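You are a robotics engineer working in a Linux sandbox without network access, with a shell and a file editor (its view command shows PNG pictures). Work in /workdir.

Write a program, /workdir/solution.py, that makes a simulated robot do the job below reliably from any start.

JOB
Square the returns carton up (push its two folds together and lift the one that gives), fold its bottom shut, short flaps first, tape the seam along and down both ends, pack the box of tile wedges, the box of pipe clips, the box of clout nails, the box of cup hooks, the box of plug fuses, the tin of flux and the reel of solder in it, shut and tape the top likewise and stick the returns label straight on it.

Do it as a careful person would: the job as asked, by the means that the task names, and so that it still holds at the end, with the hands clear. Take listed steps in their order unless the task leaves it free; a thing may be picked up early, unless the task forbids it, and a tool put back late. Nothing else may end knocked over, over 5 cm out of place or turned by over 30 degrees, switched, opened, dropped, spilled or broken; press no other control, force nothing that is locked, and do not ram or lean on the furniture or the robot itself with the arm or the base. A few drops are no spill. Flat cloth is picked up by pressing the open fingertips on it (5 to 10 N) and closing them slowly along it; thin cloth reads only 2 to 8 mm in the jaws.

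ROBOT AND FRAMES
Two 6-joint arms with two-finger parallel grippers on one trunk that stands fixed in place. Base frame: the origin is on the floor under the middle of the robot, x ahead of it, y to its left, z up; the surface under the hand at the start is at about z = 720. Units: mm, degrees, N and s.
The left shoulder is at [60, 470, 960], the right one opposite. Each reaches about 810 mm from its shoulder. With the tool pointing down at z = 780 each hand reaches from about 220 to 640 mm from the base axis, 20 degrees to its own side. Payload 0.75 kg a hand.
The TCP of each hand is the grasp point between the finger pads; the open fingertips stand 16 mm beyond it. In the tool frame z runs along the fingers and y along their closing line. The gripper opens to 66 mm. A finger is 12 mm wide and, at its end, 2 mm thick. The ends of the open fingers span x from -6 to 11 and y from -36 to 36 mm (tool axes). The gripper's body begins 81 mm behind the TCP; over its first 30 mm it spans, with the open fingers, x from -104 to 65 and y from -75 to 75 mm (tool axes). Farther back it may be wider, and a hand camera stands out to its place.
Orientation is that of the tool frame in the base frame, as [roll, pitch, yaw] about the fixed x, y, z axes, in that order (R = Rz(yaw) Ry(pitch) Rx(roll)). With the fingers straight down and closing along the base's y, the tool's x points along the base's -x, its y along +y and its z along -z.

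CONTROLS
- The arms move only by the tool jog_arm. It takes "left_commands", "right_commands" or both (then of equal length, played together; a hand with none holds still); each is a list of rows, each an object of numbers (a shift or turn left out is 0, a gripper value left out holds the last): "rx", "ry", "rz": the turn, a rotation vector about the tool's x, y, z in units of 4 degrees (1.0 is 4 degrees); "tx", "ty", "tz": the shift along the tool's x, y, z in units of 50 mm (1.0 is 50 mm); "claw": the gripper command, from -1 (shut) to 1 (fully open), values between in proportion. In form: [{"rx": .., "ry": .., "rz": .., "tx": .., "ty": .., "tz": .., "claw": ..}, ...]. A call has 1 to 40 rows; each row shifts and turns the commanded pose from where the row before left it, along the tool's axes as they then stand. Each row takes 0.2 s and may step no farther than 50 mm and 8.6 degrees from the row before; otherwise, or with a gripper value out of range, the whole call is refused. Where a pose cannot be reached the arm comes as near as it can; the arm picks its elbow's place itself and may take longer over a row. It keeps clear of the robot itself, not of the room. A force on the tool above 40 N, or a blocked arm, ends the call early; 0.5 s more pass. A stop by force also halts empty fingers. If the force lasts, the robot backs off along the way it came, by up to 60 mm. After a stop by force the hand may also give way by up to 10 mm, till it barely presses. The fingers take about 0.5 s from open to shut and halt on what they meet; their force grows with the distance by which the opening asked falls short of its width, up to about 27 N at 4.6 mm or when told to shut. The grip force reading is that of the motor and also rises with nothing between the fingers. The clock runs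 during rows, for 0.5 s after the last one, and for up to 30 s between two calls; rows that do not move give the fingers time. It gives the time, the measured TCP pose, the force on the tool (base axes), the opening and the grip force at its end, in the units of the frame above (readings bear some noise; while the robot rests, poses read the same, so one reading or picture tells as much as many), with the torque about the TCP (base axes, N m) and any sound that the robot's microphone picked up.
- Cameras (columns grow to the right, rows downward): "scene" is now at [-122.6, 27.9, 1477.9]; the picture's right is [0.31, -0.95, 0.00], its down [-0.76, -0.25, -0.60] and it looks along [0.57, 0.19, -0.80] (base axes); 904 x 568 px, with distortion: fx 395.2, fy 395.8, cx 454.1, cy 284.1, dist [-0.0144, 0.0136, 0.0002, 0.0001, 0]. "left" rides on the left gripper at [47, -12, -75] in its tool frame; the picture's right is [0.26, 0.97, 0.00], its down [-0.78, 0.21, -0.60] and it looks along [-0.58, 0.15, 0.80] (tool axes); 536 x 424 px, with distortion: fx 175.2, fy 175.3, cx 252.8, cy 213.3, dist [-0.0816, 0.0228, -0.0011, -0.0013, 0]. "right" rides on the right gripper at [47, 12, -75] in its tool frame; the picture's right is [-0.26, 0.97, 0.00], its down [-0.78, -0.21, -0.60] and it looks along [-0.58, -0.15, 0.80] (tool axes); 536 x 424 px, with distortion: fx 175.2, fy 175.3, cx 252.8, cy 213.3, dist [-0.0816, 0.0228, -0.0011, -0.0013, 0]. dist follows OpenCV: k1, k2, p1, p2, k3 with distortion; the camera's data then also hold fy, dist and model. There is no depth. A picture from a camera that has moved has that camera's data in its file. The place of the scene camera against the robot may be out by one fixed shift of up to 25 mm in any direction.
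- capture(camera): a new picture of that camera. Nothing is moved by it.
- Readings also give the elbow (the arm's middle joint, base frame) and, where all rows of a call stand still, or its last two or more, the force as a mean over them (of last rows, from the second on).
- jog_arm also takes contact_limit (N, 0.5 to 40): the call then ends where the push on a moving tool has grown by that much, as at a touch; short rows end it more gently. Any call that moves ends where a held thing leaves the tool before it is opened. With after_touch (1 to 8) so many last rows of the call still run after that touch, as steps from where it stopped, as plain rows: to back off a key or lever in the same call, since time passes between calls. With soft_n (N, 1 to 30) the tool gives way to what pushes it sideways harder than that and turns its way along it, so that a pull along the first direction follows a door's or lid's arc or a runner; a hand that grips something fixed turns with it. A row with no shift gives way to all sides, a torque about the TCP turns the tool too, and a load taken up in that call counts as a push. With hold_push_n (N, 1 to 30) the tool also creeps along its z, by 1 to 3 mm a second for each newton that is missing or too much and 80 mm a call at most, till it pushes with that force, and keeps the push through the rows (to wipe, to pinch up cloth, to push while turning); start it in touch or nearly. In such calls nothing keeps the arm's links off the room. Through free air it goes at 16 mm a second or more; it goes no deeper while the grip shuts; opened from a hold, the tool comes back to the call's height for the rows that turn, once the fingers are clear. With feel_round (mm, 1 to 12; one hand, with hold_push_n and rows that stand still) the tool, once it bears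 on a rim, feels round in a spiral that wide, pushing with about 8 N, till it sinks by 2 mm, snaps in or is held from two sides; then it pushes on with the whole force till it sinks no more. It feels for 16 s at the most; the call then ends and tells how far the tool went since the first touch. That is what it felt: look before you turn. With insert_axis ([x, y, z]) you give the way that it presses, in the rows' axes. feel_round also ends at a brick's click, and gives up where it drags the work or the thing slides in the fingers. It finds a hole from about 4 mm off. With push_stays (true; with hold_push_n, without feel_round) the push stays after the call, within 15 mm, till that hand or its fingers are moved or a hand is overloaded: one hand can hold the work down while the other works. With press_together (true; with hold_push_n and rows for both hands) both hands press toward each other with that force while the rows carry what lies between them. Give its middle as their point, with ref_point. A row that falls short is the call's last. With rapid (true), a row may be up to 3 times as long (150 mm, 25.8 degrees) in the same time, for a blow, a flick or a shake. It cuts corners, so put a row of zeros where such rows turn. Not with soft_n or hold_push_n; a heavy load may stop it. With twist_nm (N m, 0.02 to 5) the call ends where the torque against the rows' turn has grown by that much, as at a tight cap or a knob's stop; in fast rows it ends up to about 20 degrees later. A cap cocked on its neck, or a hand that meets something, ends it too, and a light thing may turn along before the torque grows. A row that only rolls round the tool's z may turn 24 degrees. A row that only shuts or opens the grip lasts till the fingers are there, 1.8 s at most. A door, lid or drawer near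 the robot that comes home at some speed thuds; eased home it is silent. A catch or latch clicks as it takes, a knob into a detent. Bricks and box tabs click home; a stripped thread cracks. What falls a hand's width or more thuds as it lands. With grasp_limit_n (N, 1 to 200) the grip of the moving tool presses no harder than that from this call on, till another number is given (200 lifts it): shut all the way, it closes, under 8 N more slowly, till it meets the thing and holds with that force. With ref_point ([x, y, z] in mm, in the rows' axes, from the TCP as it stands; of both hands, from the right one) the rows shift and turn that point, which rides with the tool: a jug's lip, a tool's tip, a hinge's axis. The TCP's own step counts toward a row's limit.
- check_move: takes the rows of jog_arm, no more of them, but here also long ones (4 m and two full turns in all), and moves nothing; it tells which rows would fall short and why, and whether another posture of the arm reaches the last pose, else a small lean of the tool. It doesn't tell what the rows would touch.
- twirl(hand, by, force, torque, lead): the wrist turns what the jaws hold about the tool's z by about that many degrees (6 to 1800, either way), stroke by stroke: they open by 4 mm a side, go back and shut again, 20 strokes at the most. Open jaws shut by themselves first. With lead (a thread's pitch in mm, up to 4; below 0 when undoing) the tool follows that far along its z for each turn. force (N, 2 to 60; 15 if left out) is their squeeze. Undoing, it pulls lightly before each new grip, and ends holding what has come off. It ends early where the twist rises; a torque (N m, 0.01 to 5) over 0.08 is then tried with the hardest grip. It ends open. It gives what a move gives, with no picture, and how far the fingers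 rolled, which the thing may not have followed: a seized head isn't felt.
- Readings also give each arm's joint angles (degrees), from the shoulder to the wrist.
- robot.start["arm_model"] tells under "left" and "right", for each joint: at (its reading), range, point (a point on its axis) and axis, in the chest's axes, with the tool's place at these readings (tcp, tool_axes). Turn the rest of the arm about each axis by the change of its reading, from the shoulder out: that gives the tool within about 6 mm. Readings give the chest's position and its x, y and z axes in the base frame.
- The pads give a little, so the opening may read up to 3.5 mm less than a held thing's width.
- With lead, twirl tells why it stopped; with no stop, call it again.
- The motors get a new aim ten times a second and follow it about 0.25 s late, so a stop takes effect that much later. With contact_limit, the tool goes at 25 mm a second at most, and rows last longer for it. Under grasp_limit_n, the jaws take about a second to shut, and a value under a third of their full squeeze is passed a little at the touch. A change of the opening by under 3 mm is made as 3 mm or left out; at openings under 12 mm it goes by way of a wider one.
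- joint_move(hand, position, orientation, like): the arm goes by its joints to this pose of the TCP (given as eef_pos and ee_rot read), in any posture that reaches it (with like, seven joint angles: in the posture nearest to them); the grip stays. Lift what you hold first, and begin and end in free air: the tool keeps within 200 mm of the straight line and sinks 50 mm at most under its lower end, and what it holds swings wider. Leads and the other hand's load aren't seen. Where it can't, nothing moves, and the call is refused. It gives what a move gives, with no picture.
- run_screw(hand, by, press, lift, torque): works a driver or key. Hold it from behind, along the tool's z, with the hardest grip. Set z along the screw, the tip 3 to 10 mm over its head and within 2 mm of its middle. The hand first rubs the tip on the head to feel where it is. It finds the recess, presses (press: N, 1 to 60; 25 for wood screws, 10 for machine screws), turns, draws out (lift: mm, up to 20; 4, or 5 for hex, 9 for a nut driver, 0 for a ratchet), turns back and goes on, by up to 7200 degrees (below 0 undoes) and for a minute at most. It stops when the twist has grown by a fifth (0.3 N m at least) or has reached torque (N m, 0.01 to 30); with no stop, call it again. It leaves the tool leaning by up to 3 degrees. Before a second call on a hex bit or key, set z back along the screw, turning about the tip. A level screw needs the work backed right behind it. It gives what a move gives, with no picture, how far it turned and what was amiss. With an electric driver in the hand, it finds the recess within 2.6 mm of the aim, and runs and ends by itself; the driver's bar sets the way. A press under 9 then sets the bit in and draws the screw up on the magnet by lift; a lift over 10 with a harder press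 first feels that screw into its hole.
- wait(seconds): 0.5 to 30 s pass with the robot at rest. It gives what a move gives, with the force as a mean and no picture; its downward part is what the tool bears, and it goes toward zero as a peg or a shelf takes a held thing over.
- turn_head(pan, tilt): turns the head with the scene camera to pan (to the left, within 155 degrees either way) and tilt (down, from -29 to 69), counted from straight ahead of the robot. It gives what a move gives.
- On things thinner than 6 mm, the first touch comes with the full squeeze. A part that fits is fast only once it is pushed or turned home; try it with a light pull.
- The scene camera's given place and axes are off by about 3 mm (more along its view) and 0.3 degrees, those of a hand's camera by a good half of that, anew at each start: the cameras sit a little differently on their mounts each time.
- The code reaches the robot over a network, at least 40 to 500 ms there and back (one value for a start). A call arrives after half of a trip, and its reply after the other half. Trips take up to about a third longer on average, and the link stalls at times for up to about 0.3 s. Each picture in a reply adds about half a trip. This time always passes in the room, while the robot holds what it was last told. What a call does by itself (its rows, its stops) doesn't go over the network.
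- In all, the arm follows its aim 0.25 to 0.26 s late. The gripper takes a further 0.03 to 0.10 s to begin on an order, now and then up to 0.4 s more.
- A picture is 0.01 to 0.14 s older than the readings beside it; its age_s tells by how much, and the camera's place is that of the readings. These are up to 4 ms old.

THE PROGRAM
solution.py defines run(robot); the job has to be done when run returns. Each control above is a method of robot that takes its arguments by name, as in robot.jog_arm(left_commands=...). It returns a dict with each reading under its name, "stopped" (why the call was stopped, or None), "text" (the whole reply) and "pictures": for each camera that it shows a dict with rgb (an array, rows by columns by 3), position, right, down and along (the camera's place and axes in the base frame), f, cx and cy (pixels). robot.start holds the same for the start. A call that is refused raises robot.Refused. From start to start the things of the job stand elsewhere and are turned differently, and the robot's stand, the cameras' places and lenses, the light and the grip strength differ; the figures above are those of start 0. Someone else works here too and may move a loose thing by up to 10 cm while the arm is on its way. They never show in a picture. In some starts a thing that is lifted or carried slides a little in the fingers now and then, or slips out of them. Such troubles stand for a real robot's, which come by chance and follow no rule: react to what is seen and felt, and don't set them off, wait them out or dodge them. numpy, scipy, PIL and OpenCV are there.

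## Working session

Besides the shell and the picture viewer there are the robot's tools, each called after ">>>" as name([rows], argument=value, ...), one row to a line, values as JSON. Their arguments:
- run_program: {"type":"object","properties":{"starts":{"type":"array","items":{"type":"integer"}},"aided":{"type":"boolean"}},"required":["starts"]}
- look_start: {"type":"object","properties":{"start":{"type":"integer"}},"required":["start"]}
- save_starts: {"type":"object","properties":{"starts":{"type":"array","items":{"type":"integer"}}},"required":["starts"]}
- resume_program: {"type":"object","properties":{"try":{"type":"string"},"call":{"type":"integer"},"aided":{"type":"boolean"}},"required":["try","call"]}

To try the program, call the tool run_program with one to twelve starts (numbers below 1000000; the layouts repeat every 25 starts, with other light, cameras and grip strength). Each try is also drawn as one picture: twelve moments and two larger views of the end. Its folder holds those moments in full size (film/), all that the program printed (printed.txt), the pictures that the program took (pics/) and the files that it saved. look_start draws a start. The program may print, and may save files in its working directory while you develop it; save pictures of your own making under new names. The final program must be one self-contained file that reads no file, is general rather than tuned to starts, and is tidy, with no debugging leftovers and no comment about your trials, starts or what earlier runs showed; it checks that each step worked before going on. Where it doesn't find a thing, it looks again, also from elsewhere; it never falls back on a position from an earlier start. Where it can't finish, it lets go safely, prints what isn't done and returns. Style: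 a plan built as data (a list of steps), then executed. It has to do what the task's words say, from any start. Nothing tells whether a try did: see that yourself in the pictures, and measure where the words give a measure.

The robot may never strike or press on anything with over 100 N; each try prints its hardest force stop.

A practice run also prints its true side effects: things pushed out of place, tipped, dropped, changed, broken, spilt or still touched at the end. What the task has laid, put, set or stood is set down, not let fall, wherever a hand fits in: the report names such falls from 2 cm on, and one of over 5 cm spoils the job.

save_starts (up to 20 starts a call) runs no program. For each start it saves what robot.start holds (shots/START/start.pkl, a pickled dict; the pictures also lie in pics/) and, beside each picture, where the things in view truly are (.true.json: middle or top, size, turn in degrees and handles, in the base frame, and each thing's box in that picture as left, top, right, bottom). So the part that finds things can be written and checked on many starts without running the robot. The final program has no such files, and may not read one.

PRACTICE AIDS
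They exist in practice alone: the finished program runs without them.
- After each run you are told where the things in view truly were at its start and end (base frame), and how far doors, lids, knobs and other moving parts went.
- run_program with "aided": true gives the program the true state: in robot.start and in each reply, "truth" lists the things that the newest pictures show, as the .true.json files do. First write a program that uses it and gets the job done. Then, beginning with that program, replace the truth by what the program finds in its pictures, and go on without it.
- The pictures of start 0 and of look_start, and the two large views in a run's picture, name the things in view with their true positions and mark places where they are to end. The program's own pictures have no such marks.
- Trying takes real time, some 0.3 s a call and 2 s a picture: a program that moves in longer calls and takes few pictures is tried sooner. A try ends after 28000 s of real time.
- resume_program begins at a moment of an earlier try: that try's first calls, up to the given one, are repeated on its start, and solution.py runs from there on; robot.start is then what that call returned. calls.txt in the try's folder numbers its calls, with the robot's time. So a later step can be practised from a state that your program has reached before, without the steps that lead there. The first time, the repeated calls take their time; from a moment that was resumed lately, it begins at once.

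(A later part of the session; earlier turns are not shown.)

```bash
cd /workdir; cat src/h_bench.py src/z_plan.py src/dev.py
```

```text
# ---------------------------------------------------------------- the things on the table

class Thing:
    """A thing on the table: its looks, the boxes that it fills, the hand on its side and where to search for it."""

    def __init__(self, name, parts, boxes, side, area, yaws):
        self.name, self.parts, self.boxes, self.side, self.area, self.yaws = name, parts, boxes, side, area, yaws
        self.middle = np.concatenate([part.points for part in parts]).mean(0)
        self.pose = None

    def blocks(self, pose=None):
        return [block(pose or self.pose, low, high) for low, high in self.boxes]


class Ware(Thing):
    """One of the things to pack. Its pose lies under its middle, with x along its length."""

    def __init__(self, name, size, looks, paint):
        self.size, self.round, self.slot = vec(*size), looks is not box_parts, None
        half = self.size / 2 * (0.9 if self.round else 1)
        super().__init__(name, looks(size, paint), [((-half[0], -half[1], 0), (half[0], half[1], size[2]))], 'left',
                         ((170, -340), (780, 520)), range(0, 180, 15))
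        self.grip, self.opening = max(size[2] - 20, 9), min(size[1] + 16, OPEN)


WARES = [('box of tile wedges', (75, 50, 36), box_parts, 'yellow'), ('box of pipe clips', (75, 48, 34), box_parts, 'blue'),
         ('box of clout nails', (70, 45, 32), box_parts, 'orange'), ('box of cup hooks', (70, 45, 28), box_parts, 'green'),
         ('box of plug fuses', (60, 40, 22), box_parts, 'purple'), ('tin of flux', (52, 52, 34), tin_parts, 'red'),
         ('reel of solder', (52, 52, 28), reel_parts, 'dark')]
REST = vec(0, -20, 112, 0, 88, 0)
HAND_CAMERA = vec(47, 0, -75)
POOR = -0.11


class Bench(Pilot):
    """The robot and what it has seen on its table."""

    def __init__(self, robot):
        super().__init__(robot)
        self.wares = [Ware(*row) for row in WARES]
        self.gun = Thing('tape gun', GUN_PARTS, [((-60, -12, 0), (80, 12, 45)), ((76, -30, 0), (188, 80, 56)),
                                                 ((180, -48, 0), (249, 10, 56))],
                         'right', ((140, -700), (640, -160)), range(-48, 49, 6))
        self.label = Thing('returns label', LABEL_PARTS, [((-57, -60, 0), (84, 60, LABEL_LIFT + 1))],
                           'right', ((400, -620), (820, -60)), range(-54, 55, 6))
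        self.carton = self.reserved = self.gun_home = None
        self.low, self.high = vec(175, -900), vec(700, 900)
        self.guards = [block(WORLD, (175, -900, TABLE), (900, 900, 815)), block(WORLD, (690, -600, TABLE), (900, 600, 1020))]

    def loose(self, but=None):
        """The wares that lie on the table."""
        return [ware for ware in self.wares if ware.pose and ware.slot is None and ware is not but]

    def fixtures(self, but=None):
        known = [thing for thing in (self.gun, self.label) if thing.pose and thing is not but]
        return self.guards + [box for thing in known for box in thing.blocks()]

    def things(self, but=None):
        return self.fixtures(but) + [box for ware in self.loose(but) for box in ware.blocks()]

    def obstacles(self, but=None):
        return self.things(but) + ([self.carton.hull()] if self.carton else [])

    def reach_for(self, *paths):
        for path in paths:
            self.approach(path, self.obstacles())

    def rest(self, *sides):
        for side in sides or SIDES:
            self.travel(side, REST, self.obstacles())
            if not self.arms[side].exact and not self.arms[side].load.weight:
                self.pin(side)

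    def capture(self, camera):
        return View(self, camera, self.call('capture', camera=camera)['pictures'][camera])

    def look(self):
        """A picture of the table with the arms out of the way."""
        self.rest()
        return self.capture('scene')

    def peek(self, side, point, toward=None):
        """A picture of a point from a hand camera near it, if need be from a given side of it."""
        poses = []
        for bearing, slope in family(range(0, 360, 30), (35, 55, 80)):
            back = rot_z(bearing) @ rot_y(-slope) @ X
            if toward is None or back @ toward > 0.45:
                turns = [frame(-back, x=X + 0.01) @ rot_z(roll) @ rot_y(45) for roll in range(0, 360, 30)]
                poses += [Pose(point + 230 * back - R @ HAND_CAMERA, R) for R in turns]
        self.reach_for(self.plan(side, [Station(stack(poses), OPEN, NO_PUSH, self.obstacles() + [TOP])], want=30))
        return self.capture(side)

    def look_round(self):
        """Pictures of the whole table from the head and from the hands."""
        views = [self.look()]
        for x, y in ((250, 300), (250, 120), (520, 300), (540, 60), (540, -160), (280, -300)):
            side = 'left' if y > 0 else 'right'
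            try:
                views.append(self.peek(side, vec(x, y, TABLE)))
            except OutOfReach:
                continue
            self.rest(side)
        return views

    def sight(self, thing, views, pose=None, slack=6, size=110):
        """How a thing suits the best of some pictures, near a pose or else near where it was last seen."""
        pose = pose or thing.pose
        return fit(lambda: thing.parts, best_views(views, pose @ thing.middle, 4), pose, slack=slack, size=size)

    def find(self, thing, views):
        """Searches some pictures for a thing. Tells whether it showed."""
        thing.pose = None
        taken = self.obstacles()[len(self.guards):]
        fits = [self.sight(thing, views, pose, size=60) for pose in search(thing.parts, views, *thing.area, thing.yaws, 10)]
        fits = [f for f in fits if f.seen > 0.3 and f.quality > POOR
                and gap_to_blocks(Balls((f.pose @ thing.middle)[None], np.zeros(1)), taken) > 12]
        if fits:
            thing.pose = self.sight(thing, views, max(fits, key=lambda f: f.quality).pose, slack=4).pose
        return bool(fits)

    def find_again(self, thing, view):
        if not self.find(thing, [view]) and not self.find(thing, self.look_round()):
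            raise Trouble(f'the {thing.name} is nowhere to be seen')

    def review(self, *things):
        """Looks whether the carton and some things, or else all loose wares, are still where they were."""
        view = self.look()
        self.follow_carton(view)
        for thing in things or self.loose():
            seen = thing.pose and self.sight(thing, [view])
            if seen and (seen.seen < 0.6 or self.behind_carton(view, thing)):
                continue
            if not seen or seen.quality < POOR:
                self.find_again(thing, view)
            elif norm(seen.pose.p - thing.pose.p) > 6:
                thing.pose = seen.pose
        return view

    def behind_carton(self, view, thing):
        ends = corners(thing.blocks()[0])
        line = ends + np.linspace(0, 0.35, 30)[:, None, None] * (view.pose.p - ends)
        return gap_to_blocks(Balls(line.reshape(-1, 3), np.zeros(1)), [self.carton.hull()]) < 0

    def check_from_hand(self, thing, side):
        """Refits a thing's pose from the hand that hovers at it; one that has gone is forgotten."""
        seen = self.sight(thing, [self.capture(side)], size=150)
        if seen.quality < POOR - 0.1 or norm(seen.pose.p - thing.pose.p) > 25:
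            thing.pose = None
            raise Trouble(f'the {thing.name} is not where it was')
        thing.pose = seen.pose

    def sight_carton(self, view, pose=None, shaped=False):
        """How the carton suits a picture. With shaped, the long flaps' folds are fitted too."""
        carton = self.carton
        if isinstance(carton, Tube):
            return fit(tube_parts, [view], pose or carton.pose, (carton.angle,), size=260)
        shape = [carton.folds[flap] for flap in LONG] if shaped else ()
        return fit(lambda *folds: carton_parts(carton.top, {**carton.folds, **dict(zip(LONG, folds))}), [view],
                   pose or carton.pose, shape, size=260)

    def follow_carton(self, view, shaped=False):
        """Updates the carton from a picture; it may have been shifted."""
        carton = self.carton
        seen = self.sight_carton(view, shaped=shaped)
        if seen.quality < 0.85:
            tries = [self.sight_carton(view, carton.pose @ slid(*shift, 0), shaped) for shift in family((-60, 60), (-60, 60))]
            seen = max([seen, *tries], key=lambda f: f.quality)
        if seen.quality < 0.6:
            raise Trouble('the carton does not look as it should')
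        carton.pose = seen.pose
        if isinstance(carton, Tube):
            carton.angle = max(seen.shape[0], 2)
        else:
            carton.folds.update(zip(LONG, np.clip(seen.shape, 0, 90)))


# ---------------------------------------------------------------- getting ready

SURVEY = np.array([[25, -10, 145, 70, 45, 15], [-5, -15, 150, 100, 30, -110], [55, 25, 120, 75, -65, -45],
                   [30, -10, 130, 160, 35, 40], [35, 40, 55, 165, -85, 150], [20, 0, 100, 50, 55, 140],
                   [70, 10, 125, -80, 80, 120], [65, 10, 130, -80, 40, 0], [70, 20, 115, -60, 95, -40],
                   [40, 15, 60, -5, 95, 10], [10, 45, 70, 85, 90, -30], [5, -5, 110, -50, 35, -60]], float)


def survey(bench):
    """Calibrates arms and cameras on pictures from many postures, and finds every thing in them."""
    bench.call('turn_head', pan=-5, tilt=52)
    views = [bench.look()]
    for side in SIDES:
        for q in SURVEY:
            bench.travel(side, q, bench.obstacles())
            views.append(bench.capture(side))
        bench.rest(side)
    if calibrate(bench, views, find_matches(views)) < 500:
        raise Trouble('the pictures have too little in common')
    for camera in ('scene', *SIDES):
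        bench.whites[camera] = table_colour([view for view in views if view.camera == camera])
    views[0] = bench.look()
    bench.carton = Tube(search(tube_parts(2), views[:1], (220, -240), (560, 160), range(-40, 41, 5), 1)[0], 2)
    bench.follow_carton(views[0])
    for thing in (bench.label, bench.gun, *bench.wares):
        if not bench.find(thing, [view for view in views if view.camera != other(thing.side)]):
            bench.find_again(thing, views[0])
    level(bench, views)
    take_stock(bench)


def take_stock(bench):
    """Notes how far the table is known to reach, where the leaflet may stand behind it, and the gun's place."""
    spread = np.concatenate([corners(box) for box in bench.obstacles()[len(bench.guards):]])[:, :2]
    bench.low, bench.high = spread.min(0), spread.max(0)
    farthest = max(thing.pose.p[0] for thing in (bench.label, *bench.wares))
    bench.guards = [block(WORLD, (max(farthest + 55, 670), -600, TABLE), (1000, 600, 1020))]
    bench.gun_home = bench.gun.pose


def level(bench, views):
    """Corrects the heights of arms and cameras, so that the wares are seen to stand on the table."""
    close = [view for view in views if view.camera == 'left']
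    lift = np.median([fit(lambda up, parts=ware.parts: [part._replace(points=part.points + up * Z) for part in parts],
                          best_views(close, ware.pose @ ware.middle, 7), ware.pose, (0,), slack=6, size=110).shape[0]
                      for ware in bench.wares])
    for shift in (bench.left.base, bench.right.base, bench.head_shift):
        shift[2] -= np.clip(lift, -8, 8)
    for view in views:
        view.place()
    for thing in (bench.label, bench.gun, *bench.wares):
        thing.pose = bench.sight(thing, [view for view in views if view.camera != other(thing.side)], slack=4).pose


def check_survey(bench):
    bench.review(bench.label, bench.gun, *bench.wares)


def work_sites(bench):
    """Where the carton stands to have its bottom shut, to be packed and to have its top shut."""
    x = bench.low[0] + 125
    packing = on_table(max(x, 345), np.interp(x, (345, 420), (-25, 20)), np.interp(x, (345, 420), (160, 150)))
    return on_table(max(x, 380), -80, 165), packing, on_table(max(x, 412), -55, 152)


# ---------------------------------------------------------------- the plan

Step = namedtuple('Step', 'words act check tries', defaults=(3,))
PLAN = [
    Step('find the things', survey, check_survey),
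    Step('clear the working room', clear_table, Bench.review),
    Step('lay the flat carton where it can open', lay_out, check_laid_out, 4),
    Step('square the carton up', square, check_square, 4),
    Step('stand it bottom up', stand, partial(check_site, number=0)),
    Step('fold the bottom shut', fold_bottom, check_flaps),
    Step('tape the bottom', tape, check_tape, 4),
    Step('turn the carton over', turn_over, partial(check_site, number=1)),
    *(Step(f'pack the {row[0]}', partial(pack, number=i), partial(check_packed, number=i), 5) for i, row in enumerate(WARES)),
    Step('slide the carton clear of the robot', slide_on, partial(check_site, number=2)),
    Step('fold the top shut', fold_top, check_flaps),
    Step('tape the top', tape, check_tape, 4),
    Step('stick the label on', stick_label, check_label),
    Step('press the label down', press_label, check_label_straight, 2),
    Step('leave the tape gun in its place', settle_gun, check_gun),
]


def back_out(bench, side):
    """Takes a hand out of touch: the gun straight up, anything else back the way it came."""
    arm = bench.arms[side]
    if arm.held and arm.width < arm.held.width - 8:
        arm.load, arm.held = NO_LOAD, None
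    if not arm.held and arm.load is not LABEL_LOAD and arm.opening == SHUT and arm.width > 1.5:
        bench.grip(**{side: min(arm.width + 16, OPEN)})
    trail = arm.trail[:1 + np.argmin([np.abs(q - arm.aim).sum() for q in arm.trail or [arm.aim]])]
    if arm.load is GUN_LOAD:
        bench.move(10, right=arm.goal.shifted(max(0, 1000 - arm.goal.p[2], 40) * Z))
    elif trail:
        bench.follow(14, **{side: [Knot(q) for q in trail[::-1]]})


def recover(bench):
    """Gets both hands free and empty after something has gone wrong."""
    for _ in range(3):
        with suppress(Trouble, bench.robot.Refused):
            for side in SIDES[::-1]:
                back_out(bench, side)
            for side in SIDES[::-1]:
                if bench.arms[side].held:
                    bench.rest(other(side))
                    put_back(bench, side)
            return bench.rest()


def carry_out(bench, step):
    """Does a step and checks it, again if need be. Tells whether it worked."""
    for _ in range(step.tries):
        try:
            step.act(bench)
            step.check(bench)
            return True
        except (Trouble, bench.robot.Refused) as trouble:
            print(f'{step.words}: {trouble}')
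            recover(bench)
    return False


def run(robot):
    bench = Bench(robot)
    for number, step in enumerate(PLAN):
        if not carry_out(bench, step):
            print('Not done:', '; '.join(later.words for later in PLAN[number:]))
            return
    print('The job is done.')

# ======== DEV ONLY
import pickle,base64,time,traceback
CALS={7:[[.78,.05,-.24,-2.77,2.01,-2.96],[1.6,0,-.3],[.26,.75,-1.16,.22,.24,.2],[1.06,.15,.33,-3.31,.6,2.2],[3.8,3.3,1.3],[2.19,1.86,.54,-.06,.04,.02],[-9.5,-1,-11.8],[1.07,2.17,1.06,-.17,-.17,.11]]}
def setcal(s,c): s.left.zero,s.left.base,s.left.mount,s.right.zero,s.right.base,s.right.mount,s.head_shift,s.head_mount=[np.array(x,float) for x in c]
def getcal(s): return [s.left.zero,s.left.base,s.left.mount,s.right.zero,s.right.base,s.right.mount,s.head_shift,s.head_mount]
I_=lambda v:','.join('%d'%round(x) for x in v)
class Dev(Pilot):
    def __init__(s,robot,cal=None):
        s.n=0; s.snd=[]; s.log=open('log.txt','w'); s.T={}; s.last=robot.start; s.tag=''
        st=pickle.loads(base64.b64decode(RESUME)) if RESUME else None
        if st:
            s.robot=robot; s.n=st['n']; s.arms={h:Arm(h) for h in SIDES}; s.left,s.right=s.arms['left'],s.arms['right']; s.T=st['T']; s.last=st['last']
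            for h in SIDES: s.arms[h].__dict__.update({k:({'P':Pose,'L':Load}[v[0]](*v[1]) if isinstance(v,list) else v) for k,v in st['arms'][h].items() if v is not None})
            setcal(s,st['cal'])
        else:
            Rig.__init__(s,robot)
            if cal: setcal(s,cal)
    def say(s,*a): print(*a,file=s.log,flush=True)
    def save(s):
        arms={h:{k:(['P',tuple(v)] if isinstance(v,Pose) else ['L',tuple(v)] if isinstance(v,Load) else v) for k,v in a.__dict__.items()} for h,a in s.arms.items()}
        with open('rec.pk','ab') as f: pickle.dump(dict(n=s.n,cal=getcal(s),arms=arms,T=s.T,tag=s.tag,last={k:v for k,v in s.last.items() if k not in('pictures','truth','arm_model')}),f)
    def call(s,control,**k):
        s.n+=1; r=Rig.call(s,control,**k)
        if 'left_eef_pos' in r: s.last=r
        s.snd+=[l for l in (r.get('text') or '').split('\n') if 'heard' in l]
        if control=='capture':
            for t in r.get('truth') or []: s.T[t['name']]=dict(t,seen=s.n)
            c=k['camera']; s.pic=r['pictures'][c]; pickle.dump(dict(cal=getcal(s),pic=r['pictures'][c],truth=r.get('truth'),read={k:v for k,v in s.last.items() if k not in('pictures','truth','arm_model')}),open(f'c{s.n:03d}_{c}.pkl','wb'))
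        if control=='check_move':
            if 'every row is in reach' not in r: s.say('   check:',r['text'][:110])
        elif control not in('jog_arm','joint_move'): s.save()
        return r
    def show(s,hs):
        s.save(); snd,s.snd=s.snd,[]
        s.say(s.n,s.tag,*[f"{h[0].upper()} {I_(a.pose.p)} e {I_(a.pose.p-a.goal.p)} r{a.pose.angle_to(a.goal):.0f}{' Q'+I_(a.q-a.aim) if np.abs(a.q-a.aim).max()>8 else ''} F {I_(a.force)} w{a.width:.0f}" for h in hs for a in [s.arms[h]]],*snd); s.tag=''
    def play(s,rows):
        try: Rig.play(s,rows)
        except Trouble as e: s.say('   TROUBLE',str(e)[:150]); s.show(list(rows)); raise
        s.show(list(rows))
    def grip(s,**k): Rig.grip(s,**k); s.tag='grip'; s.show(list(k))
    def see(s,c='scene',say=True):
        s.call('capture',camera=c); o=[]
        for n,t in s.T.items():
            if t['seen']!=s.n: continue
            if n=='returns carton': o.append(f"C {I_(t['centre'])} y{t['yaw']:.0f} t{t['tilt']}")
            elif 'now' in t: o.append(''.join(w[0] for w in n.split()[2:])+f"={t['now']:.0f}")
            elif 'gun' in n and t['tilt']: o.append(f"gun {I_(t['centre'])} t{t['tilt']} h{I_(t['handles'][0])}")
            elif 'tape' in n and 'gun' not in n: o.append(str(t))
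        s.say(f'   [{s.n}{c[0]}]',*(sorted(o) if say else []))
def run(robot):
    b=Dev(robot)
    try: experiment(b)
    except Exception: b.say(traceback.format_exc()[-500:]); b.see()
```

```bash
cd /workdir; cat src/i_wares.py
```

```text
# ---------------------------------------------------------------- handling the wares

LEANS = range(-10, 46, 5)
PLUMB = frame(-Z, x=X)
FLOOR = 2 * BOARD
Grasp = namedtuple('Grasp', 'cost side take give')
Slot = namedtuple('Slot', 'enter x y z')
Held = namedtuple('Held', 'thing tool home width')


def ground(box, margin):
    """Balls that cover the table under a block and a margin round it."""
    ticks = [np.linspace(-half, half, 2 + int(half / 12)) for half in box.half]
    points = np.unique(np.round((box.pose @ family(*ticks))[:, :2] / 12), axis=0) * 12
    return Balls(np.column_stack([points, np.full(len(points), TABLE + 18)]), np.full(len(points), margin + 6.0))


def room_of(bench, *paths):
    """The room near the table that the arms take on some paths."""
    centres, radii = joined(*(bench.swept(path.side, path.knots) for path in paths))
    low = centres[:, 2] - radii < TABLE + 50
    return Balls(centres[low], radii[low] + 8)


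def lies_in(room, ware, pose=None):
    return len(room.radii) > 0 and gap_to_blocks(room, ware.blocks(pose)) < 0


def table_stations(ware, pose, blocks):
    """The way down to a ware on the table, for each lean of the hand and each way of turning it."""
    leans, yaws = family(LEANS, range(0, 360, 15 if ware.round else 180)).T
    R = np.array([pose.R @ rot_z(yaw) @ rot_y(lean) @ PLUMB for lean, yaw in zip(leans, yaws)])
    return [Station(tips_at(pose @ (0, 0, ware.grip + up), R), ware.opening, NO_PUSH, blocks, (), np.abs(leans) / 100)
            for up in (90, 45, 20, 0)]


def slot_stations(ware, carton, slot):
    """The way down into a slot of the carton, along it and a little up again."""
    leans, tilts, yaws = family(LEANS, range(-24, 25, 4), range(-20, 21, 10) if ware.round else (-4, 0, 4)).T
    R = np.array([carton.pose.R @ rot_z(yaw) @ rot_x(tilt) @ rot_y(lean) @ PLUMB for lean, tilt, yaw in zip(leans, tilts, yaws)])
    tilts = np.radians(np.abs(tilts))
    grip = (ware.grip * np.cos(tilts) + ware.size[1] / 2 * np.sin(tilts))[:, None] * Z
    way = [(slot.enter, z) for z in (205, 150, 100, slot.z + 30, slot.z + 5)] + [(slot.x, slot.z + up) for up in (4, 0, 28)]
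    return [Station(tips_at(carton.pose @ (x, slot.y, z) + grip, R), ware.size[1] + 6, NO_PUSH, carton.blocks(), (),
                    tilts + np.abs(yaws) / 100) for x, z in way]


def free_slots(bench, ware):
    """Where a ware may go: two rows of two boxes, pushed to the far end, and on them the small box and the round things.

    That leaves the near end free for bending its flap in."""
    number, before = bench.wares.index(ware), [w for w in bench.wares if w.slot]
    rows = [row for row in (1, -1) if number not in (1, 3, 6) or not bench.wares[number - 1].slot
            or bench.wares[number - 1].slot.y * row < 0]
    if number < 4:
        return [Slot(*((-45, -55), (32, 9))[number // 2], 38 * row, FLOOR) for row in rows]
    below = {row: [w.size[2] for w in before[:4] if w.slot.y * row > 0] or [34, 32] for row in rows}
    if number == 4:
        return [Slot(-40, -55, 32 * row, FLOOR + below[row][0]) for row in rows]
    return [Slot(0, 0, 32 * row, FLOOR + below[row][-1] + 2) for row in rows]


class Choices:
    """Stations with their cost for one hand, by the hand's lean."""

    def __init__(self, bench, side, stations):
        self.side, self.stations = side, stations
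        self.rates = bench.rate(side, stations).reshape(len(LEANS), -1)
        self.best = self.rates.min(1)

    def at(self, lean):
        return picked(self.stations, [lean * self.rates.shape[1] + self.rates[lean].argmin()])

    def to(self, give):
        """The best grasp that serves both these stations and others."""
        lean = (self.best + give.best).argmin()
        return Grasp(self.best[lean] + give.best[lean], self.side, self.at(lean), give.at(lean))


class Packing:
    """The ways of putting a ware into the carton from places on the table."""

    def __init__(self, bench, ware, carton):
        self.bench, self.ware, self.blocks = bench, ware, bench.things(ware) + [carton.body(FLAP)]
        self.gives = [(slot, Choices(bench, side, slot_stations(ware, carton, slot)))
                      for side in SIDES for slot in free_slots(bench, ware)]

    def takes(self, pose):
        return {side: Choices(self.bench, side, table_stations(self.ware, pose, self.blocks)) for side in SIDES}

    def best(self, pose):
        """The best grasp from a pose, and its slot."""
        takes = self.takes(pose)
        return min(((takes[give.side].to(give), slot) for slot, give in self.gives), key=lambda pair: pair[0].cost)


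def parking_places(bench, ware, side, room):
    """Poses on the known table that are clear of some room and of other things, the handiest first."""
    spots = family(*(np.arange(a + 28, b - 27, 18) for a, b in zip(bench.low, bench.high)), (TABLE + 18,))
    out = np.linalg.norm(spots[:, :2] - SHOULDER[side][:2], axis=1)
    spots, out = spots[out < 700], out[out < 700]
    poses, outline = [], family((-1, 0, 1), (-1, 1), (0,)) * (ware.size / 2 - 10)
    for turn in (0,) if ware.round else (0, 30, -30, 60, -60, 90):
        R = np.array([rot_z(heading(spot - SHOULDER[side]) + turn) for spot in spots])
        balls = Balls(spots[:, None] + outline @ R.swapaxes(1, 2), np.full(len(outline), 10.0))
        gap = gap_to_blocks(balls, [*bench.obstacles(ware), block(WORLD, (0, -900, 0), (200, 900, 900))])
        inside = (distance.cdist(balls.centres.reshape(-1, 3), room.centres) < room.radii + 12).any(1)
        free = (gap > 24) & ~inside.reshape(len(spots), -1).any(1)
        worth = np.abs(out - 420) / 3 - np.minimum(gap, 40) + abs(turn) / 3 - spots[:, 1] * SIGN[side] / 8
        poses += [(w, Pose(spot - 18 * Z, axes)) for w, spot, axes in zip(worth[free], spots[free], R[free])]
    return [pose for _, pose in sorted(poses, key=lambda pair: pair[0])]


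def park(bench, ware, packing, room):
    """Moves a ware out of some room, to a place from which it can be packed. Tells whether there was a way."""
    blocks, found = bench.obstacles(ware), []
    for side in SIDES:
        take = Choices(bench, side, table_stations(ware, ware.pose, blocks))
        if take.best.min() == math.inf:
            continue
        places = parking_places(bench, ware, side, room)
        for pose in places[:20] + places[20::max(1, len(places) // 40)]:
            grasp = take.to(Choices(bench, side, table_stations(ware, pose, blocks)))
            cost = grasp.cost < math.inf and grasp.cost + packing.best(pose)[0].cost
            if cost and cost < math.inf:
                found.append((cost + 0.05 * len(found), grasp, pose))
            if len(found) >= 6:
                break
        if found:
            _, grasp, pose = min(found, key=lambda row: row[0])
            convey(bench, ware, grasp, len(grasp.give))
            ware.pose = pose
            bench.review()
            return True
    return False


def drag(bench, ware, room):
    """Draws a ware that is too far off to be gripped nearer, with the fingertips pressed on it. Tells whether it could."""
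    plans, radius = [], norm(ware.size[:2]) / 2 - 5
    for side in SIDES:
        out = norm((ware.pose.p - SHOULDER[side])[:2])
        for bearing, length in family(range(0, 360, 15), range(30, 151, 20)):
            shift = length * rot_z(bearing)[:, 0]
            left_over = norm((ware.pose.p + shift - SHOULDER[side])[:2])
            lane = ware.pose @ (0, 0, 18) + np.linspace(0.2, 1, 9)[:, None] * shift
            lane = Balls(lane, np.full(len(lane), radius))
            if 560 < out < 760 and left_over < out - 25 and gap_to_blocks(lane, bench.fixtures() + [bench.carton.hull()]) > 0:
                blockers = [w for w in bench.loose(ware) if lies_in(lane, w)]
                cost = max(left_over, 580) + length / 5 + 150 * len(blockers) + 40 * lies_in(room, ware, ware.pose.shifted(shift))
                plans.append((cost, side, shift, lane, blockers))
    for _, side, shift, lane, blockers in sorted(plans, key=lambda row: row[0])[:12]:
        R = np.array([rot_z(heading(SHOULDER[side] - ware.pose.p) + yaw) @ rot_y(lean) @ PLUMB @ rot_z(roll)
                      for yaw, lean, roll in family(range(-30, 31, 15), range(10, 61, 10), (0, 90, 270))])
        spot, press = ware.pose @ (0, 0, ware.size[2]) - 8 * unit(shift), 2 * unit(shift) - 5 * Z
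        way = [(50 * Z, NO_PUSH), (15 * Z, NO_PUSH), (3 * Z, -5 * Z), (3 * Z + shift / 2, press), (3 * Z + shift, press),
               (15 * Z + shift, NO_PUSH), (50 * Z + shift, NO_PUSH)]
        blocks = bench.obstacles(ware)
        try:
            path = bench.plan(side, [Station(tips_at(spot + d, R), SHUT, push, blocks) for d, push in way])
        except OutOfReach:
            continue
        if blockers:
            return clear(bench, joined(room, lane), blockers)
        bench.rest(other(side))
        bench.reach_for(path)
        bench.follow(7, **{side: path.knots[1:]})
        ware.pose = ware.pose.shifted(shift)
        bench.review()
        return True
    return False


def clear(bench, room, wares):
    """Moves some wares to places outside some room. Tells whether it moved any."""
    upright = isinstance(bench.carton, Carton) and bench.carton.top == UPRIGHT
    site = bench.carton if upright else Carton(work_sites(bench)[1], UPRIGHT)
    room = joined(room, bench.reserved)
    for means in (lambda w: park(bench, w, Packing(bench, w, site), room), lambda w: drag(bench, w, room)):
        if any(means(ware) for ware in wares):
            return True
    return False


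def make_room(bench, room, also=lambda ware: False):
    """Clears some room of wares, and moves those that a further test names."""
    for _ in range(16):
        wares = [ware for ware in bench.loose() if lies_in(room, ware) or also(ware)]
        if not wares:
            return
        if not clear(bench, room, wares):
            break
    if any(lies_in(room, ware) for ware in wares):
        raise Trouble('a ware cannot be moved out of the way')


def with_room(bench, planner):
    """The paths that a planner finds among given blocks. Wares that leave it none are moved first."""
    try:
        return planner(bench.things())
    except OutOfReach:
        make_room(bench, room_of(bench, *planner(bench.fixtures())))
        return planner(bench.things())


def convey(bench, ware, grasp, release):
    """Picks a ware up, takes it along a grasp's stations and lets go at the one of that number."""
    side, arm, before = grasp.side, bench.arms[grasp.side], ware.pose
    bench.rest(other(side))
    bench.reach_for(bench.plan(side, grasp.take))
    bench.check_from_hand(ware, side)
    if ware.round:
        ware.pose = Pose(ware.pose.p, before.R)
    change = ware.pose @ before.inverse()
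    down = bench.plan(side, [s._replace(poses=change @ s.poses, avoid=()) for s in grasp.take], stay=True).knots
    bench.follow(12, **{side: down})
    bench.grip(**{side: SHUT})
    if not -9 < arm.width - ware.size[1] < 4:
        raise Trouble(f'the grip has missed the {ware.name}')
    outline = ware.pose @ (family((-1, 0, 1), (-1, 1), (0, 2)) * (ware.size / 2 - 10) + 10 * Z)
    arm.load = Load(np.column_stack([arm.goal.local(outline), np.full(len(outline), 12)]), 1.5, TIP * Z, TIP * Z, None)
    arm.held, ware.pose = Held(ware, arm.goal, ware.pose, arm.width), None
    bench.follow(12, **{side: slack(down[-2::-1])})
    knots = slack(bench.plan(side, grasp.give, load=NO_LOAD).knots)
    bench.travel(side, knots[0].q, bench.obstacles())
    bench.follow(10, **{side: knots[1:release]})
    miss = arm.pose.p - arm.goal.p
    if arm.width < ware.size[1] - 9 or norm(miss) > 16:
        raise Trouble(f'the {ware.name} has not got to its place')
    arm.load, arm.held = NO_LOAD, None
    bench.grip(**{side: ware.size[1] + 8})
    bench.follow(14, **{side: knots[release:] + knots[2::-1]})


def pack(bench, number):
    ware = bench.wares[number]
    bench.review(*(w for w in bench.wares if w.slot is None))
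    for _ in range(5):
        packing = Packing(bench, ware, bench.carton)
        grasp, slot = packing.best(ware.pose)
        if grasp.cost < 6:
            break
        if park(bench, ware, packing, bench.reserved) or grasp.cost == math.inf and free_up(bench, ware):
            continue
        break
    if grasp.cost == math.inf:
        raise Trouble(f'no hand can bring the {ware.name} into the carton')
    convey(bench, ware, grasp, len(grasp.give) - 1)
    ware.slot = slot


def free_up(bench, ware):
    """Makes a ware easier to take, by moving its neighbours away or else drawing it nearer. Tells whether it could."""
    for side in SIDES:
        try:
            path = bench.plan(side, table_stations(ware, ware.pose, bench.fixtures() + [bench.carton.hull()]), beside=[None])
        except OutOfReach:
            continue
        room = room_of(bench, path)
        if clear(bench, room, [w for w in bench.loose(ware) if lies_in(room, w)]):
            return True
    return drag(bench, ware, bench.reserved)


def check_packed(bench, number):
    ware = bench.wares[number]
    view = bench.review()
    if bench.find(ware, [view]):
        ware.slot = None
        raise Trouble(f'the {ware.name} lies outside the carton')


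def put_back(bench, side):
    """Sets what a hand holds down where it belongs."""
    arm = bench.arms[side]
    thing, tool, home, width = arm.held
    opening = min(width + 28, OPEN)
    way = [Station(stack([tool.shifted(up * Z)]), None) for up in (80, 30, 10, 0)]
    path = bench.plan(side, [station._replace(opening=SHUT) for station in way])
    bench.reach_for(path)
    bench.tread([path], 1, None, 6)
    arm.load, arm.held, thing.pose = NO_LOAD, None, home
    bench.move(**{side: tool})
    bench.grip(**{side: opening})
    bench.move(10, **{side: tool.ahead(-15).shifted(65 * Z)})
```

```bash
cd /workdir; cat src/j_tube.py src/k_flaps.py
```

```text
# ---------------------------------------------------------------- squaring the carton and standing it up

VEE, SQUEEZE, OVERBENT = 20, 22, 133
PINCH = tips_at((-107, 0, 87), frame(rot_y(3.4) @ X, x=-Y))
UNDER_SLAB = block(WORLD, (-300, -700, TABLE), (175, 700, 830))


def stop_station(pose, blocks, angle, force=0, gap=0, up=0):
    """The shut left fingertips as a stop at the left fold, and later low on the wall that rises from it."""
    c, s = cos_sin(angle)
    rise, tilt = np.interp(angle, (30, 65, 92), (-3, 6, 28)), np.interp(angle, (60, 92), (26, 45))
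    point = vec(0, 122, 1) if angle <= 30 else vec(0, 122 - max(rise, 0) * c + 4 * s, 4 + rise * s)
    pitches, rolls = family((-10, 0, 10, 20), (0, 180)).T
    R = np.array([pose.R @ rot_x(-tilt) @ rot_y(-pitch) @ DOWN @ rot_z(roll) for pitch, roll in zip(pitches, rolls)])
    push = pose.R @ vec(0, -force, -2 * (angle < 30 and force > 0))
    return Station(tips_at(pose @ (point + (0, gap, up)), R), SHUT, push, blocks, (), np.abs(pitches) / 30)


def vee_station(pose, blocks, angle, force=0, down=0, gap=0, up=0):
    """The open right jaws on the right fold: one finger behind it, the other's tip on top."""
    c, s = cos_sin(angle)
    top = 11 + 170 * s
    lap = min(OPEN * cos_sin(VEE)[1], top - 1)
    y = -120 - 170 * c - 3.5 * s + lap * min(c / s, math.tan(math.radians(VEE + 5))) * min(1, angle / 9) ** 2
    pitches = np.arange(-10, 31, 5)
    R = np.array([pose.R @ rot_x(VEE) @ rot_y(-pitch) @ DOWN for pitch in pitches])
    return Station(tips_at(pose @ (0, y - gap, top - lap + up) + OPEN / 2 * R[..., 1], R), OPEN,
                   pose.R @ vec(0, force, -down), blocks, (), np.abs(pitches - min(angle, 90) / 6) / 25)


def squaring_paths(bench, tube, blocks):
    """Both hands push the folds together and the right one lifts its fold. It then goes on alone, well past square."""
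    stop, vee = partial(stop_station, tube.pose, blocks), partial(vee_station, tube.pose, blocks)
    start = min(tube.angle, 92) if tube.angle > 8 else 2
    pairs = [(stop(start, 0, gap, up), vee(start, 0, 0, gap, up)) for gap, up in ((10, 60), (8, 12), (8, 1), (0, 0))]
    if start == 2:
        pairs += [(stop(2, force), vee(2, force, 1)) for force in (SQUEEZE / 3, 2 * SQUEEZE / 3, SQUEEZE)]
        pairs += [(stop(2, SQUEEZE), vee(angle, SQUEEZE, 0, 0, up)) for angle, up in ((4, 5), (9, 8))]
    for angle in [a for a in (12, 15, 20, 25, 30, 40, 50, 60, 70, 80, 86) if a > start] + [92]:
        force = max(4, 3 / cos_sin(angle)[1])
        pairs.append((stop(angle, force * (angle < 85)), vee(angle, force, np.interp(angle, (10, 50, 80, 92), (1, 2, 3, 8)))))
    pairs += [(stop(92, 0, gap, up), pairs[-1][1]) for gap, up in ((25, 30), (70, 90), (120, 150))]
    left, right = map(list, zip(*pairs))
    right += [vee(angle, 2, 7) for angle in (100, 110, 120, 127, OVERBENT)]
    right += [vee(angle, 1, 4) for angle in (127, 120, 110, 100, 90)]
    right += [vee(90, 0, 0, gap, up) for gap, up in ((0, 5), (40, 25), (80, 60))]
    return bench.plan_both(left, right, turn=11)


def square(bench):
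    bench.review()
    left, right = paths = with_room(bench, lambda blocks: squaring_paths(bench, bench.carton, blocks))
    bench.reach_for(*paths)
    bench.tread(paths, 1, 4, 8)
    bench.tread(paths, 4, 9, 4)
    bench.tread(paths, 9, len(left.knots), 10, 3)
    bench.tread([right], len(left.knots), -8, 10)
    bench.call('wait', seconds=10)
    bench.tread([right], -8, None, 10)
    bench.carton.angle = 92


def check_square(bench):
    tube, view = bench.carton, bench.look()
    tube.angle = max((2, 35, 65, 92), key=lambda angle: fit(tube_parts, [view], tube.pose, (angle,), size=130).quality)
    bench.follow_carton(view)
    if abs(tube.angle - 90) > 7:
        raise Trouble('the carton is not square')


def standing_path(bench, tube, blocks):
    """The right hand pinches the top wall's near flap, turns that end up and sets the carton on its site.

    Returns that path and the room that the carton takes on it."""
    shear = -85 * cos_sin(tube.angle)[0]
    pinch, site = PINCH.shifted(shear * Y), work_sites(bench)[0]
    start, turn = tube.pose @ (0, shear, 0), wrap(yaw_of(site) - 270 - yaw_of(tube.pose))
    ways = family((340, 370, 400), (-200, -160, -120), (0.3, 0.45, 0.6))
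    ways[:, 0] += site.p[0] - 380

    def hanging(f, lift):
        pitch = np.interp(f, (0, 0.55), (11.6, 90))
        c, s = cos_sin(pitch)
        return stack([Pose(vec(*(np.interp(f, (0, 0.55, 1), at) for at in zip(start, (x, y), site.p)),
                               TABLE + HALF_TUBE * s + 88 * c + lift),
                           tube.pose.R @ rot_z(np.interp(f, (first, 1), (0, turn))) @ rot_y(pitch)) for x, y, first in ways])

    cartons = [hanging(f, np.interp(f, (0, 0.1, 0.45, 0.6), (3, 10, 15, 28))) for f in np.linspace(0, 1, 15)]
    outline = family(np.linspace(-1, 1, 8), np.linspace(-1, 1, 8), (-1, 1)) * (HALF_TUBE, HALF_LENGTH, 88)
    swept = np.array([c.p[:, None] + outline @ c.R.swapaxes(1, 2) for c in cartons[1:]]).swapaxes(0, 1).reshape(len(ways), -1, 3)
    gap = gap_to_blocks(Balls(swept, np.full(swept.shape[1], 4.0)), [*blocks, SLAB])
    cost = np.where(gap > 0, 2 * np.maximum(0, 1 - gap / 20), np.inf)
    lying = Pose(np.tile(start + 88 * Z, (len(ways), 1)), np.tile(tube.pose.R, (len(ways), 1, 1)))
    reach = [lying @ tips_at(pinch @ (TIP * Z) + d, rot_y(11.6) @ pinch.R) for d in ((-62, 0, 40), (-58, 0, 8), (0, 0, -2))]
    stations = [Station(poses, OPEN, NO_PUSH, blocks, (), cost) for poses in reach]
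    stations += [Station(poses @ pinch, SHUT, NO_PUSH, blocks) for poses in cartons + [hanging(1, 12)]]
    stations += [Station(hanging(1, 0) @ pinch, SHUT, -2 * Z, blocks), Station(hanging(1, 70) @ pinch, 30, NO_PUSH, blocks)]
    path = bench.plan('right', stations)
    low = swept[path.picks[0]][swept[path.picks[0], :, 2] < TABLE + 50]
    return path, Balls(low * (1, 1, 0) + (TABLE + 18) * Z, np.full(len(low), 22.0))


def stand(bench):
    bench.review()
    make_room(bench, standing_path(bench, bench.carton, bench.fixtures())[1])
    path, _ = standing_path(bench, bench.carton, bench.things())
    bench.reach_for(path)
    bench.tread([path], 1, 3, 10)
    bench.grip(right=SHUT)
    bench.tread([path], 3, -3, 14, 4)
    bench.tread([path], -3, -1, 6)
    bench.grip(right=30)
    bench.carton = Carton(work_sites(bench)[0], BOTTOM_UP)
    bench.tread([path], -1, None, 15)


def opening_room(bench, pose, spare):
    """The room that the carton and the hands need to square it at a pose and stand it up; None if that cannot be done."""
    fixtures, hulls = bench.fixtures(), [Tube(pose, angle).hull() for angle in (2, OVERBENT)]
    room = joined(*(ground(hull, 4 + spare) for hull in hulls))
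    if gap_to_blocks(room, fixtures + [UNDER_SLAB]) < 0:
        return None
    try:
        paths = squaring_paths(bench, Tube(pose, 2), fixtures)
        if min(path.room for path in paths) < spare / 2:
            return None
        path, swept = standing_path(bench, Tube(pose, 92), fixtures)
    except OutOfReach:
        return None
    if max(p.cost for p in (*paths, path)) > 2.2 - spare / 20:
        return None
    flat, leaning = ground(hulls[0], 10), ground(block(pose, (-HALF_TUBE, 0, 0), (HALF_TUBE, 160, 0)), 10)
    return joined(flat, leaning, swept, room_of(bench, *paths, path))


def opening_place(bench):
    """The nearest pose at which the flat carton can be opened, and the room that it takes on its way and there."""
    now = bench.carton.pose
    room = opening_room(bench, now, 0)
    if room:
        return now, room
    yaw = yaw_of(now)
    moves = family(range(-60, 121, 15), range(-90, 121, 15), (0, -yaw / 2, -yaw))
    for x, y, turn in sorted(moves, key=lambda move: norm(move * (1, 1, 2))):
        pose = Pose(now.p + (x, y, 0), rot_z(yaw + turn))
        lane = joined(*(ground(Tube(now.toward(pose, f), 2).hull(), 4) for f in (0.35, 0.7)))
        room = gap_to_blocks(lane, bench.fixtures()) > 0 and opening_room(bench, pose, 12)
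        if room:
            return pose, joined(room, lane)
    raise Trouble('there is no room to open the carton')


def clear_table(bench):
    """Moves the wares away that lie where the carton is to be worked on, or that no hand could take from beside it."""
    bottom, packing, _ = work_sites(bench)
    bodies = [ground(Carton(bottom.toward(packing, f), UPRIGHT).body(), 25) for f in (0, 0.5, 1)]
    gun = [ground(box, 45) for box in bench.gun.blocks()]
    bench.reserved = joined(*bodies, *gun)
    blocks = bench.fixtures() + [block(packing, (-134, -99, 0), (134, 99, UPRIGHT + FLAP))]

    def can_take(ware, blocks):
        return any(bench.rate(side, table_stations(ware, ware.pose, blocks)).min() < 3 for side in SIDES)

    def shut_in(ware):
        return not can_take(ware, blocks) and can_take(ware, bench.fixtures())

    make_room(bench, joined(opening_place(bench)[1], *bodies), shut_in)


def lay_out(bench):
    """Draws the flat carton, with both hands pressed on it, to where it can be opened."""
    bench.review()
    pose, room = opening_place(bench)
    now = bench.carton.pose
    if pose is now:
        return
    make_room(bench, room)
    now = bench.carton.pose
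    leans = family(range(-20, 31, 10), range(-30, 31, 10), (0, 90, 180, 270))
    R = np.array([rot_y(-pitch) @ rot_x(tilt) @ DOWN @ rot_z(roll) for pitch, tilt, roll in leans])

    def stations(spot, blocks):
        pull = 3 * unit(pose @ spot - now @ spot)
        way = [(0, 50, NO_PUSH), (0, 12, NO_PUSH), (0, 2, -6 * Z), *((f, 2, pull - 6 * Z) for f in (0.1, 0.4, 0.7, 1)),
               (1, 12, NO_PUSH), (1, 50, NO_PUSH)]
        return [Station(tips_at(now.toward(pose, f) @ spot + up * Z, R), SHUT, push, blocks, (),
                        np.abs(leans[:, :2]).sum(1) / 60) for f, up, push in way]

    paths = with_room(bench, lambda blocks: bench.plan_both(stations(vec(-10, 70, 8), blocks), stations(vec(-10, -210, 11), blocks)))
    bench.reach_for(*paths)
    bench.tread(paths, 1, None, 7)
    bench.carton.pose = pose


def check_laid_out(bench):
    bench.review()
    if not opening_room(bench, bench.carton.pose, 0):
        raise Trouble('the flat carton does not lie where it can be opened')


# ---------------------------------------------------------------- folding flaps

# A crease springs back by two fifths, so a short flap is bent this far to stay out of the long flaps' way.
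TUCKED = 140


def flap_stations(carton, flap, last, blocks, reach=50, least_lean=-20, along=0, down=0.0, later=()):
    """The way of shut fingertips that fold a flap, pushing at some reach from its crease.

    At their end they also keep clear of the blocks that come later."""
    leans, tilts, rolls = family(range(least_lean, 61, 10), range(-60, 61, 10), range(0, 360, 90)).T
    R = carton.hinge(flap).R @ np.array([rot_x(tilt) @ rot_y(lean) @ DOWN @ rot_z(roll)
                                         for lean, tilt, roll in zip(leans, tilts, rolls)])
    avoid, cost = carton.blocks(but=[flap]) + blocks, np.abs(tilts) / 100
    stations = [Station(tips_at(carton.flap(flap, 0) @ (gap, along, reach), R), SHUT, NO_PUSH,
                        avoid + [carton.flap_block(flap, 0)], (), cost) for gap in (40, 20)]
    torques = (50, 500, 500, 500) if flap in LONG else (50, 400, 325, 250 if last == TUCKED else 150)
    for fold in [*range(0, 90, 15), *np.linspace(90, last, 4 if flap in SHORT else 1)]:
        axes, force = carton.flap(flap, fold), np.interp(fold, (0, 15, 80, last), torques) / reach
        stations.append(Station(tips_at(axes @ (4, along, reach), R), SHUT, -force * axes.R @ vec(1, 0, down * (fold < 50)),
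                                avoid + list(later) * (fold == last), [carton.flap_block(flap, fold)], cost))
    return stations


def check_folded(bench, side, flap, fold):
    """Feels whether a hand has got its flap as far as it should."""
    out, _, up = bench.carton.hinge(flap).local(bench.arms[side].pose @ (TIP * Z))
    if math.degrees(math.atan2(4 - out, up)) % 360 < fold - 16:
        raise Trouble('a flap does not go down')


def fold_pair(bench, flaps, last, reach):
    """Folds two opposite flaps with both hands and holds them till their creases have set."""
    carton = bench.carton
    paths = with_room(bench, lambda blocks: bench.plan_both(
        *(flap_stations(carton, flap, last, blocks, reach) for flap in flaps), turn=15))
    bench.reach_for(*paths)
    bench.tread(paths, 1, None, 6)
    for side, flap in zip(SIDES, flaps):
        check_folded(bench, side, flap, last)
    bench.call('wait', seconds=28)
    bench.retreat(*paths)


def fold_bottom(bench):
    carton = bench.carton
    bench.follow_carton(bench.look(), shaped=carton.folds[NEAR] > 0)
    if max(carton.folds[flap] for flap in LONG) < 35:
        fold_pair(bench, SHORT, TUCKED, 50)
        carton.folds.update(dict.fromkeys(SHORT, 90))
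        bench.review()
    fold_pair(bench, LONG, 90, 55)
    carton.folds.update(dict.fromkeys(LONG, 53))


def fold_top(bench):
    """Over the wares only the near short flap can be tucked in; the far one is held till a long flap covers it."""
    carton = bench.carton
    bench.follow_carton(bench.look(), shaped=carton.folds[NEAR] > 0)
    blocks = bench.things()
    passing = {flap: [carton.flap_block(flap, fold) for fold in range(15, 91, 15)] for flap in LONG}
    near, far = bench.plan_both(flap_stations(carton, NEAR, TUCKED, blocks),
                                flap_stations(carton, FAR, 97, blocks, 50, 10, -35, later=passing[LEFT]), turn=15)
    bench.reach_for(near, far)
    bench.tread([near, far], 1, None, 6)
    check_folded(bench, 'left', NEAR, TUCKED)
    check_folded(bench, 'right', FAR, 97)
    bench.call('wait', seconds=25)
    bench.retreat(near)
    carton.folds.update(dict.fromkeys(SHORT, 90))
    left = bench.plan('left', flap_stations(carton, LEFT, 90, blocks, 70, 0, down=0.6, later=passing[RIGHT]), turn=15)
    bench.reach_for(left)
    bench.tread([left], 1, None, 6)
    check_folded(bench, 'left', LEFT, 90)
    carton.folds[LEFT] = 90
    for shift in ((0, 0, 0), (0, 0, 25), (-10, 15, 45)):
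        bench.move(10, right=bench.right.goal.shifted(carton.pose.R @ shift))
    right = bench.plan('right', flap_stations(carton, RIGHT, 90, blocks, 60, 0, down=0.3), turn=15)
    bench.reach_for(right)
    bench.tread([right], 1, None, 6)
    check_folded(bench, 'right', RIGHT, 90)
    bench.call('wait', seconds=25)
    bench.retreat(left, right)
    carton.folds.update(dict.fromkeys(LONG, 53))


def check_flaps(bench):
    bench.follow_carton(bench.look(), shaped=True)
    if min(bench.carton.folds[flap] for flap in LONG) < 35:
        raise Trouble('a long flap has not kept its fold')


# ---------------------------------------------------------------- moving the carton between both hands

def squeezing_paths(bench, blocks, height, start, way, force):
    """Open fingertips press on both long walls and take the axes between them from a start along a way."""
    hull = bench.carton.hull()
    moments = [(start, 35, 0), (start, 10, 0), *((axes, 0, force) for axes in (start, *way)), (way[-1], 10, 0), (way[-1], 35, 0)]
    slopes, rolls = family(range(-50, 51, 10), (0, 180)).T

    def stations(s):
        R = np.array([rot_x(s * slope) @ frame(-s * Y, y=X) @ rot_z(roll) for slope, roll in zip(slopes, rolls)])
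        return [Station(axes @ tips_at((0, s * (HALF_WIDTH + 2 + gap), 0), R), OPEN, -s * push * axes.R[:, 1], blocks + [TOP],
                        [Block(axes.ahead(hull.half[2] - height), hull.half)], np.abs(slopes) / 60)
                for axes, gap, push in moments]

    return bench.plan_both(stations(-1), stations(1), turn=26 if len(way) > 4 else None)


def turn_over(bench):
    carton, site, height = bench.carton, work_sites(bench)[1], 105

    def paths_for(blocks):
        start, end = carton.pose.shifted(height * Z), site.shifted((carton.top - height) * Z)
        plans = []
        for sense in (1, -1):
            way = [start.shifted(up * Z) for up in (40, 80)]
            way += [carton.pose.toward(site, angle / 180) @ Pose(215 * Z, rot_y(sense * angle)) for angle in range(0, 181, 15)]
            way += [end @ Pose(up * Z, rot_y(180)) for up in (90, 50, 15, -2)]
            with suppress(OutOfReach):
                plans.append(squeezing_paths(bench, blocks, height, start, way, 12))
        if not plans:
            raise OutOfReach('the hands cannot turn the carton over')
        return min(plans, key=lambda paths: sum(path.cost for path in paths))

    bench.review()
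    make_room(bench, ground(Carton(site, UPRIGHT).body(), 15))
    paths = with_room(bench, paths_for)
    bench.reach_for(*paths)
    bench.tread(paths, 1, None, 10, 4)
    bench.carton = Carton(site, UPRIGHT)
    bench.reserved = joined(ground(bench.carton.body(), 35), *(ground(box, 45) for box in bench.gun.blocks()))


def slide(bench, site):
    bench.review()
    start, end = bench.carton.pose.shifted(75 * Z), site.shifted(75 * Z)
    paths = squeezing_paths(bench, bench.things(), 75, start, [start.toward(end, 0.5), end], 14)
    bench.reach_for(*paths)
    bench.tread(paths, 1, None, 8, 4)
    bench.carton.pose = site


def slide_on(bench):
    slide(bench, work_sites(bench)[2])


def check_site(bench, number):
    bench.review()
    site, pose = work_sites(bench)[number], bench.carton.pose
    if norm(site.p - pose.p) > 45 or site.angle_to(pose) > 14:
        raise Trouble('the carton does not stand where it should')
```

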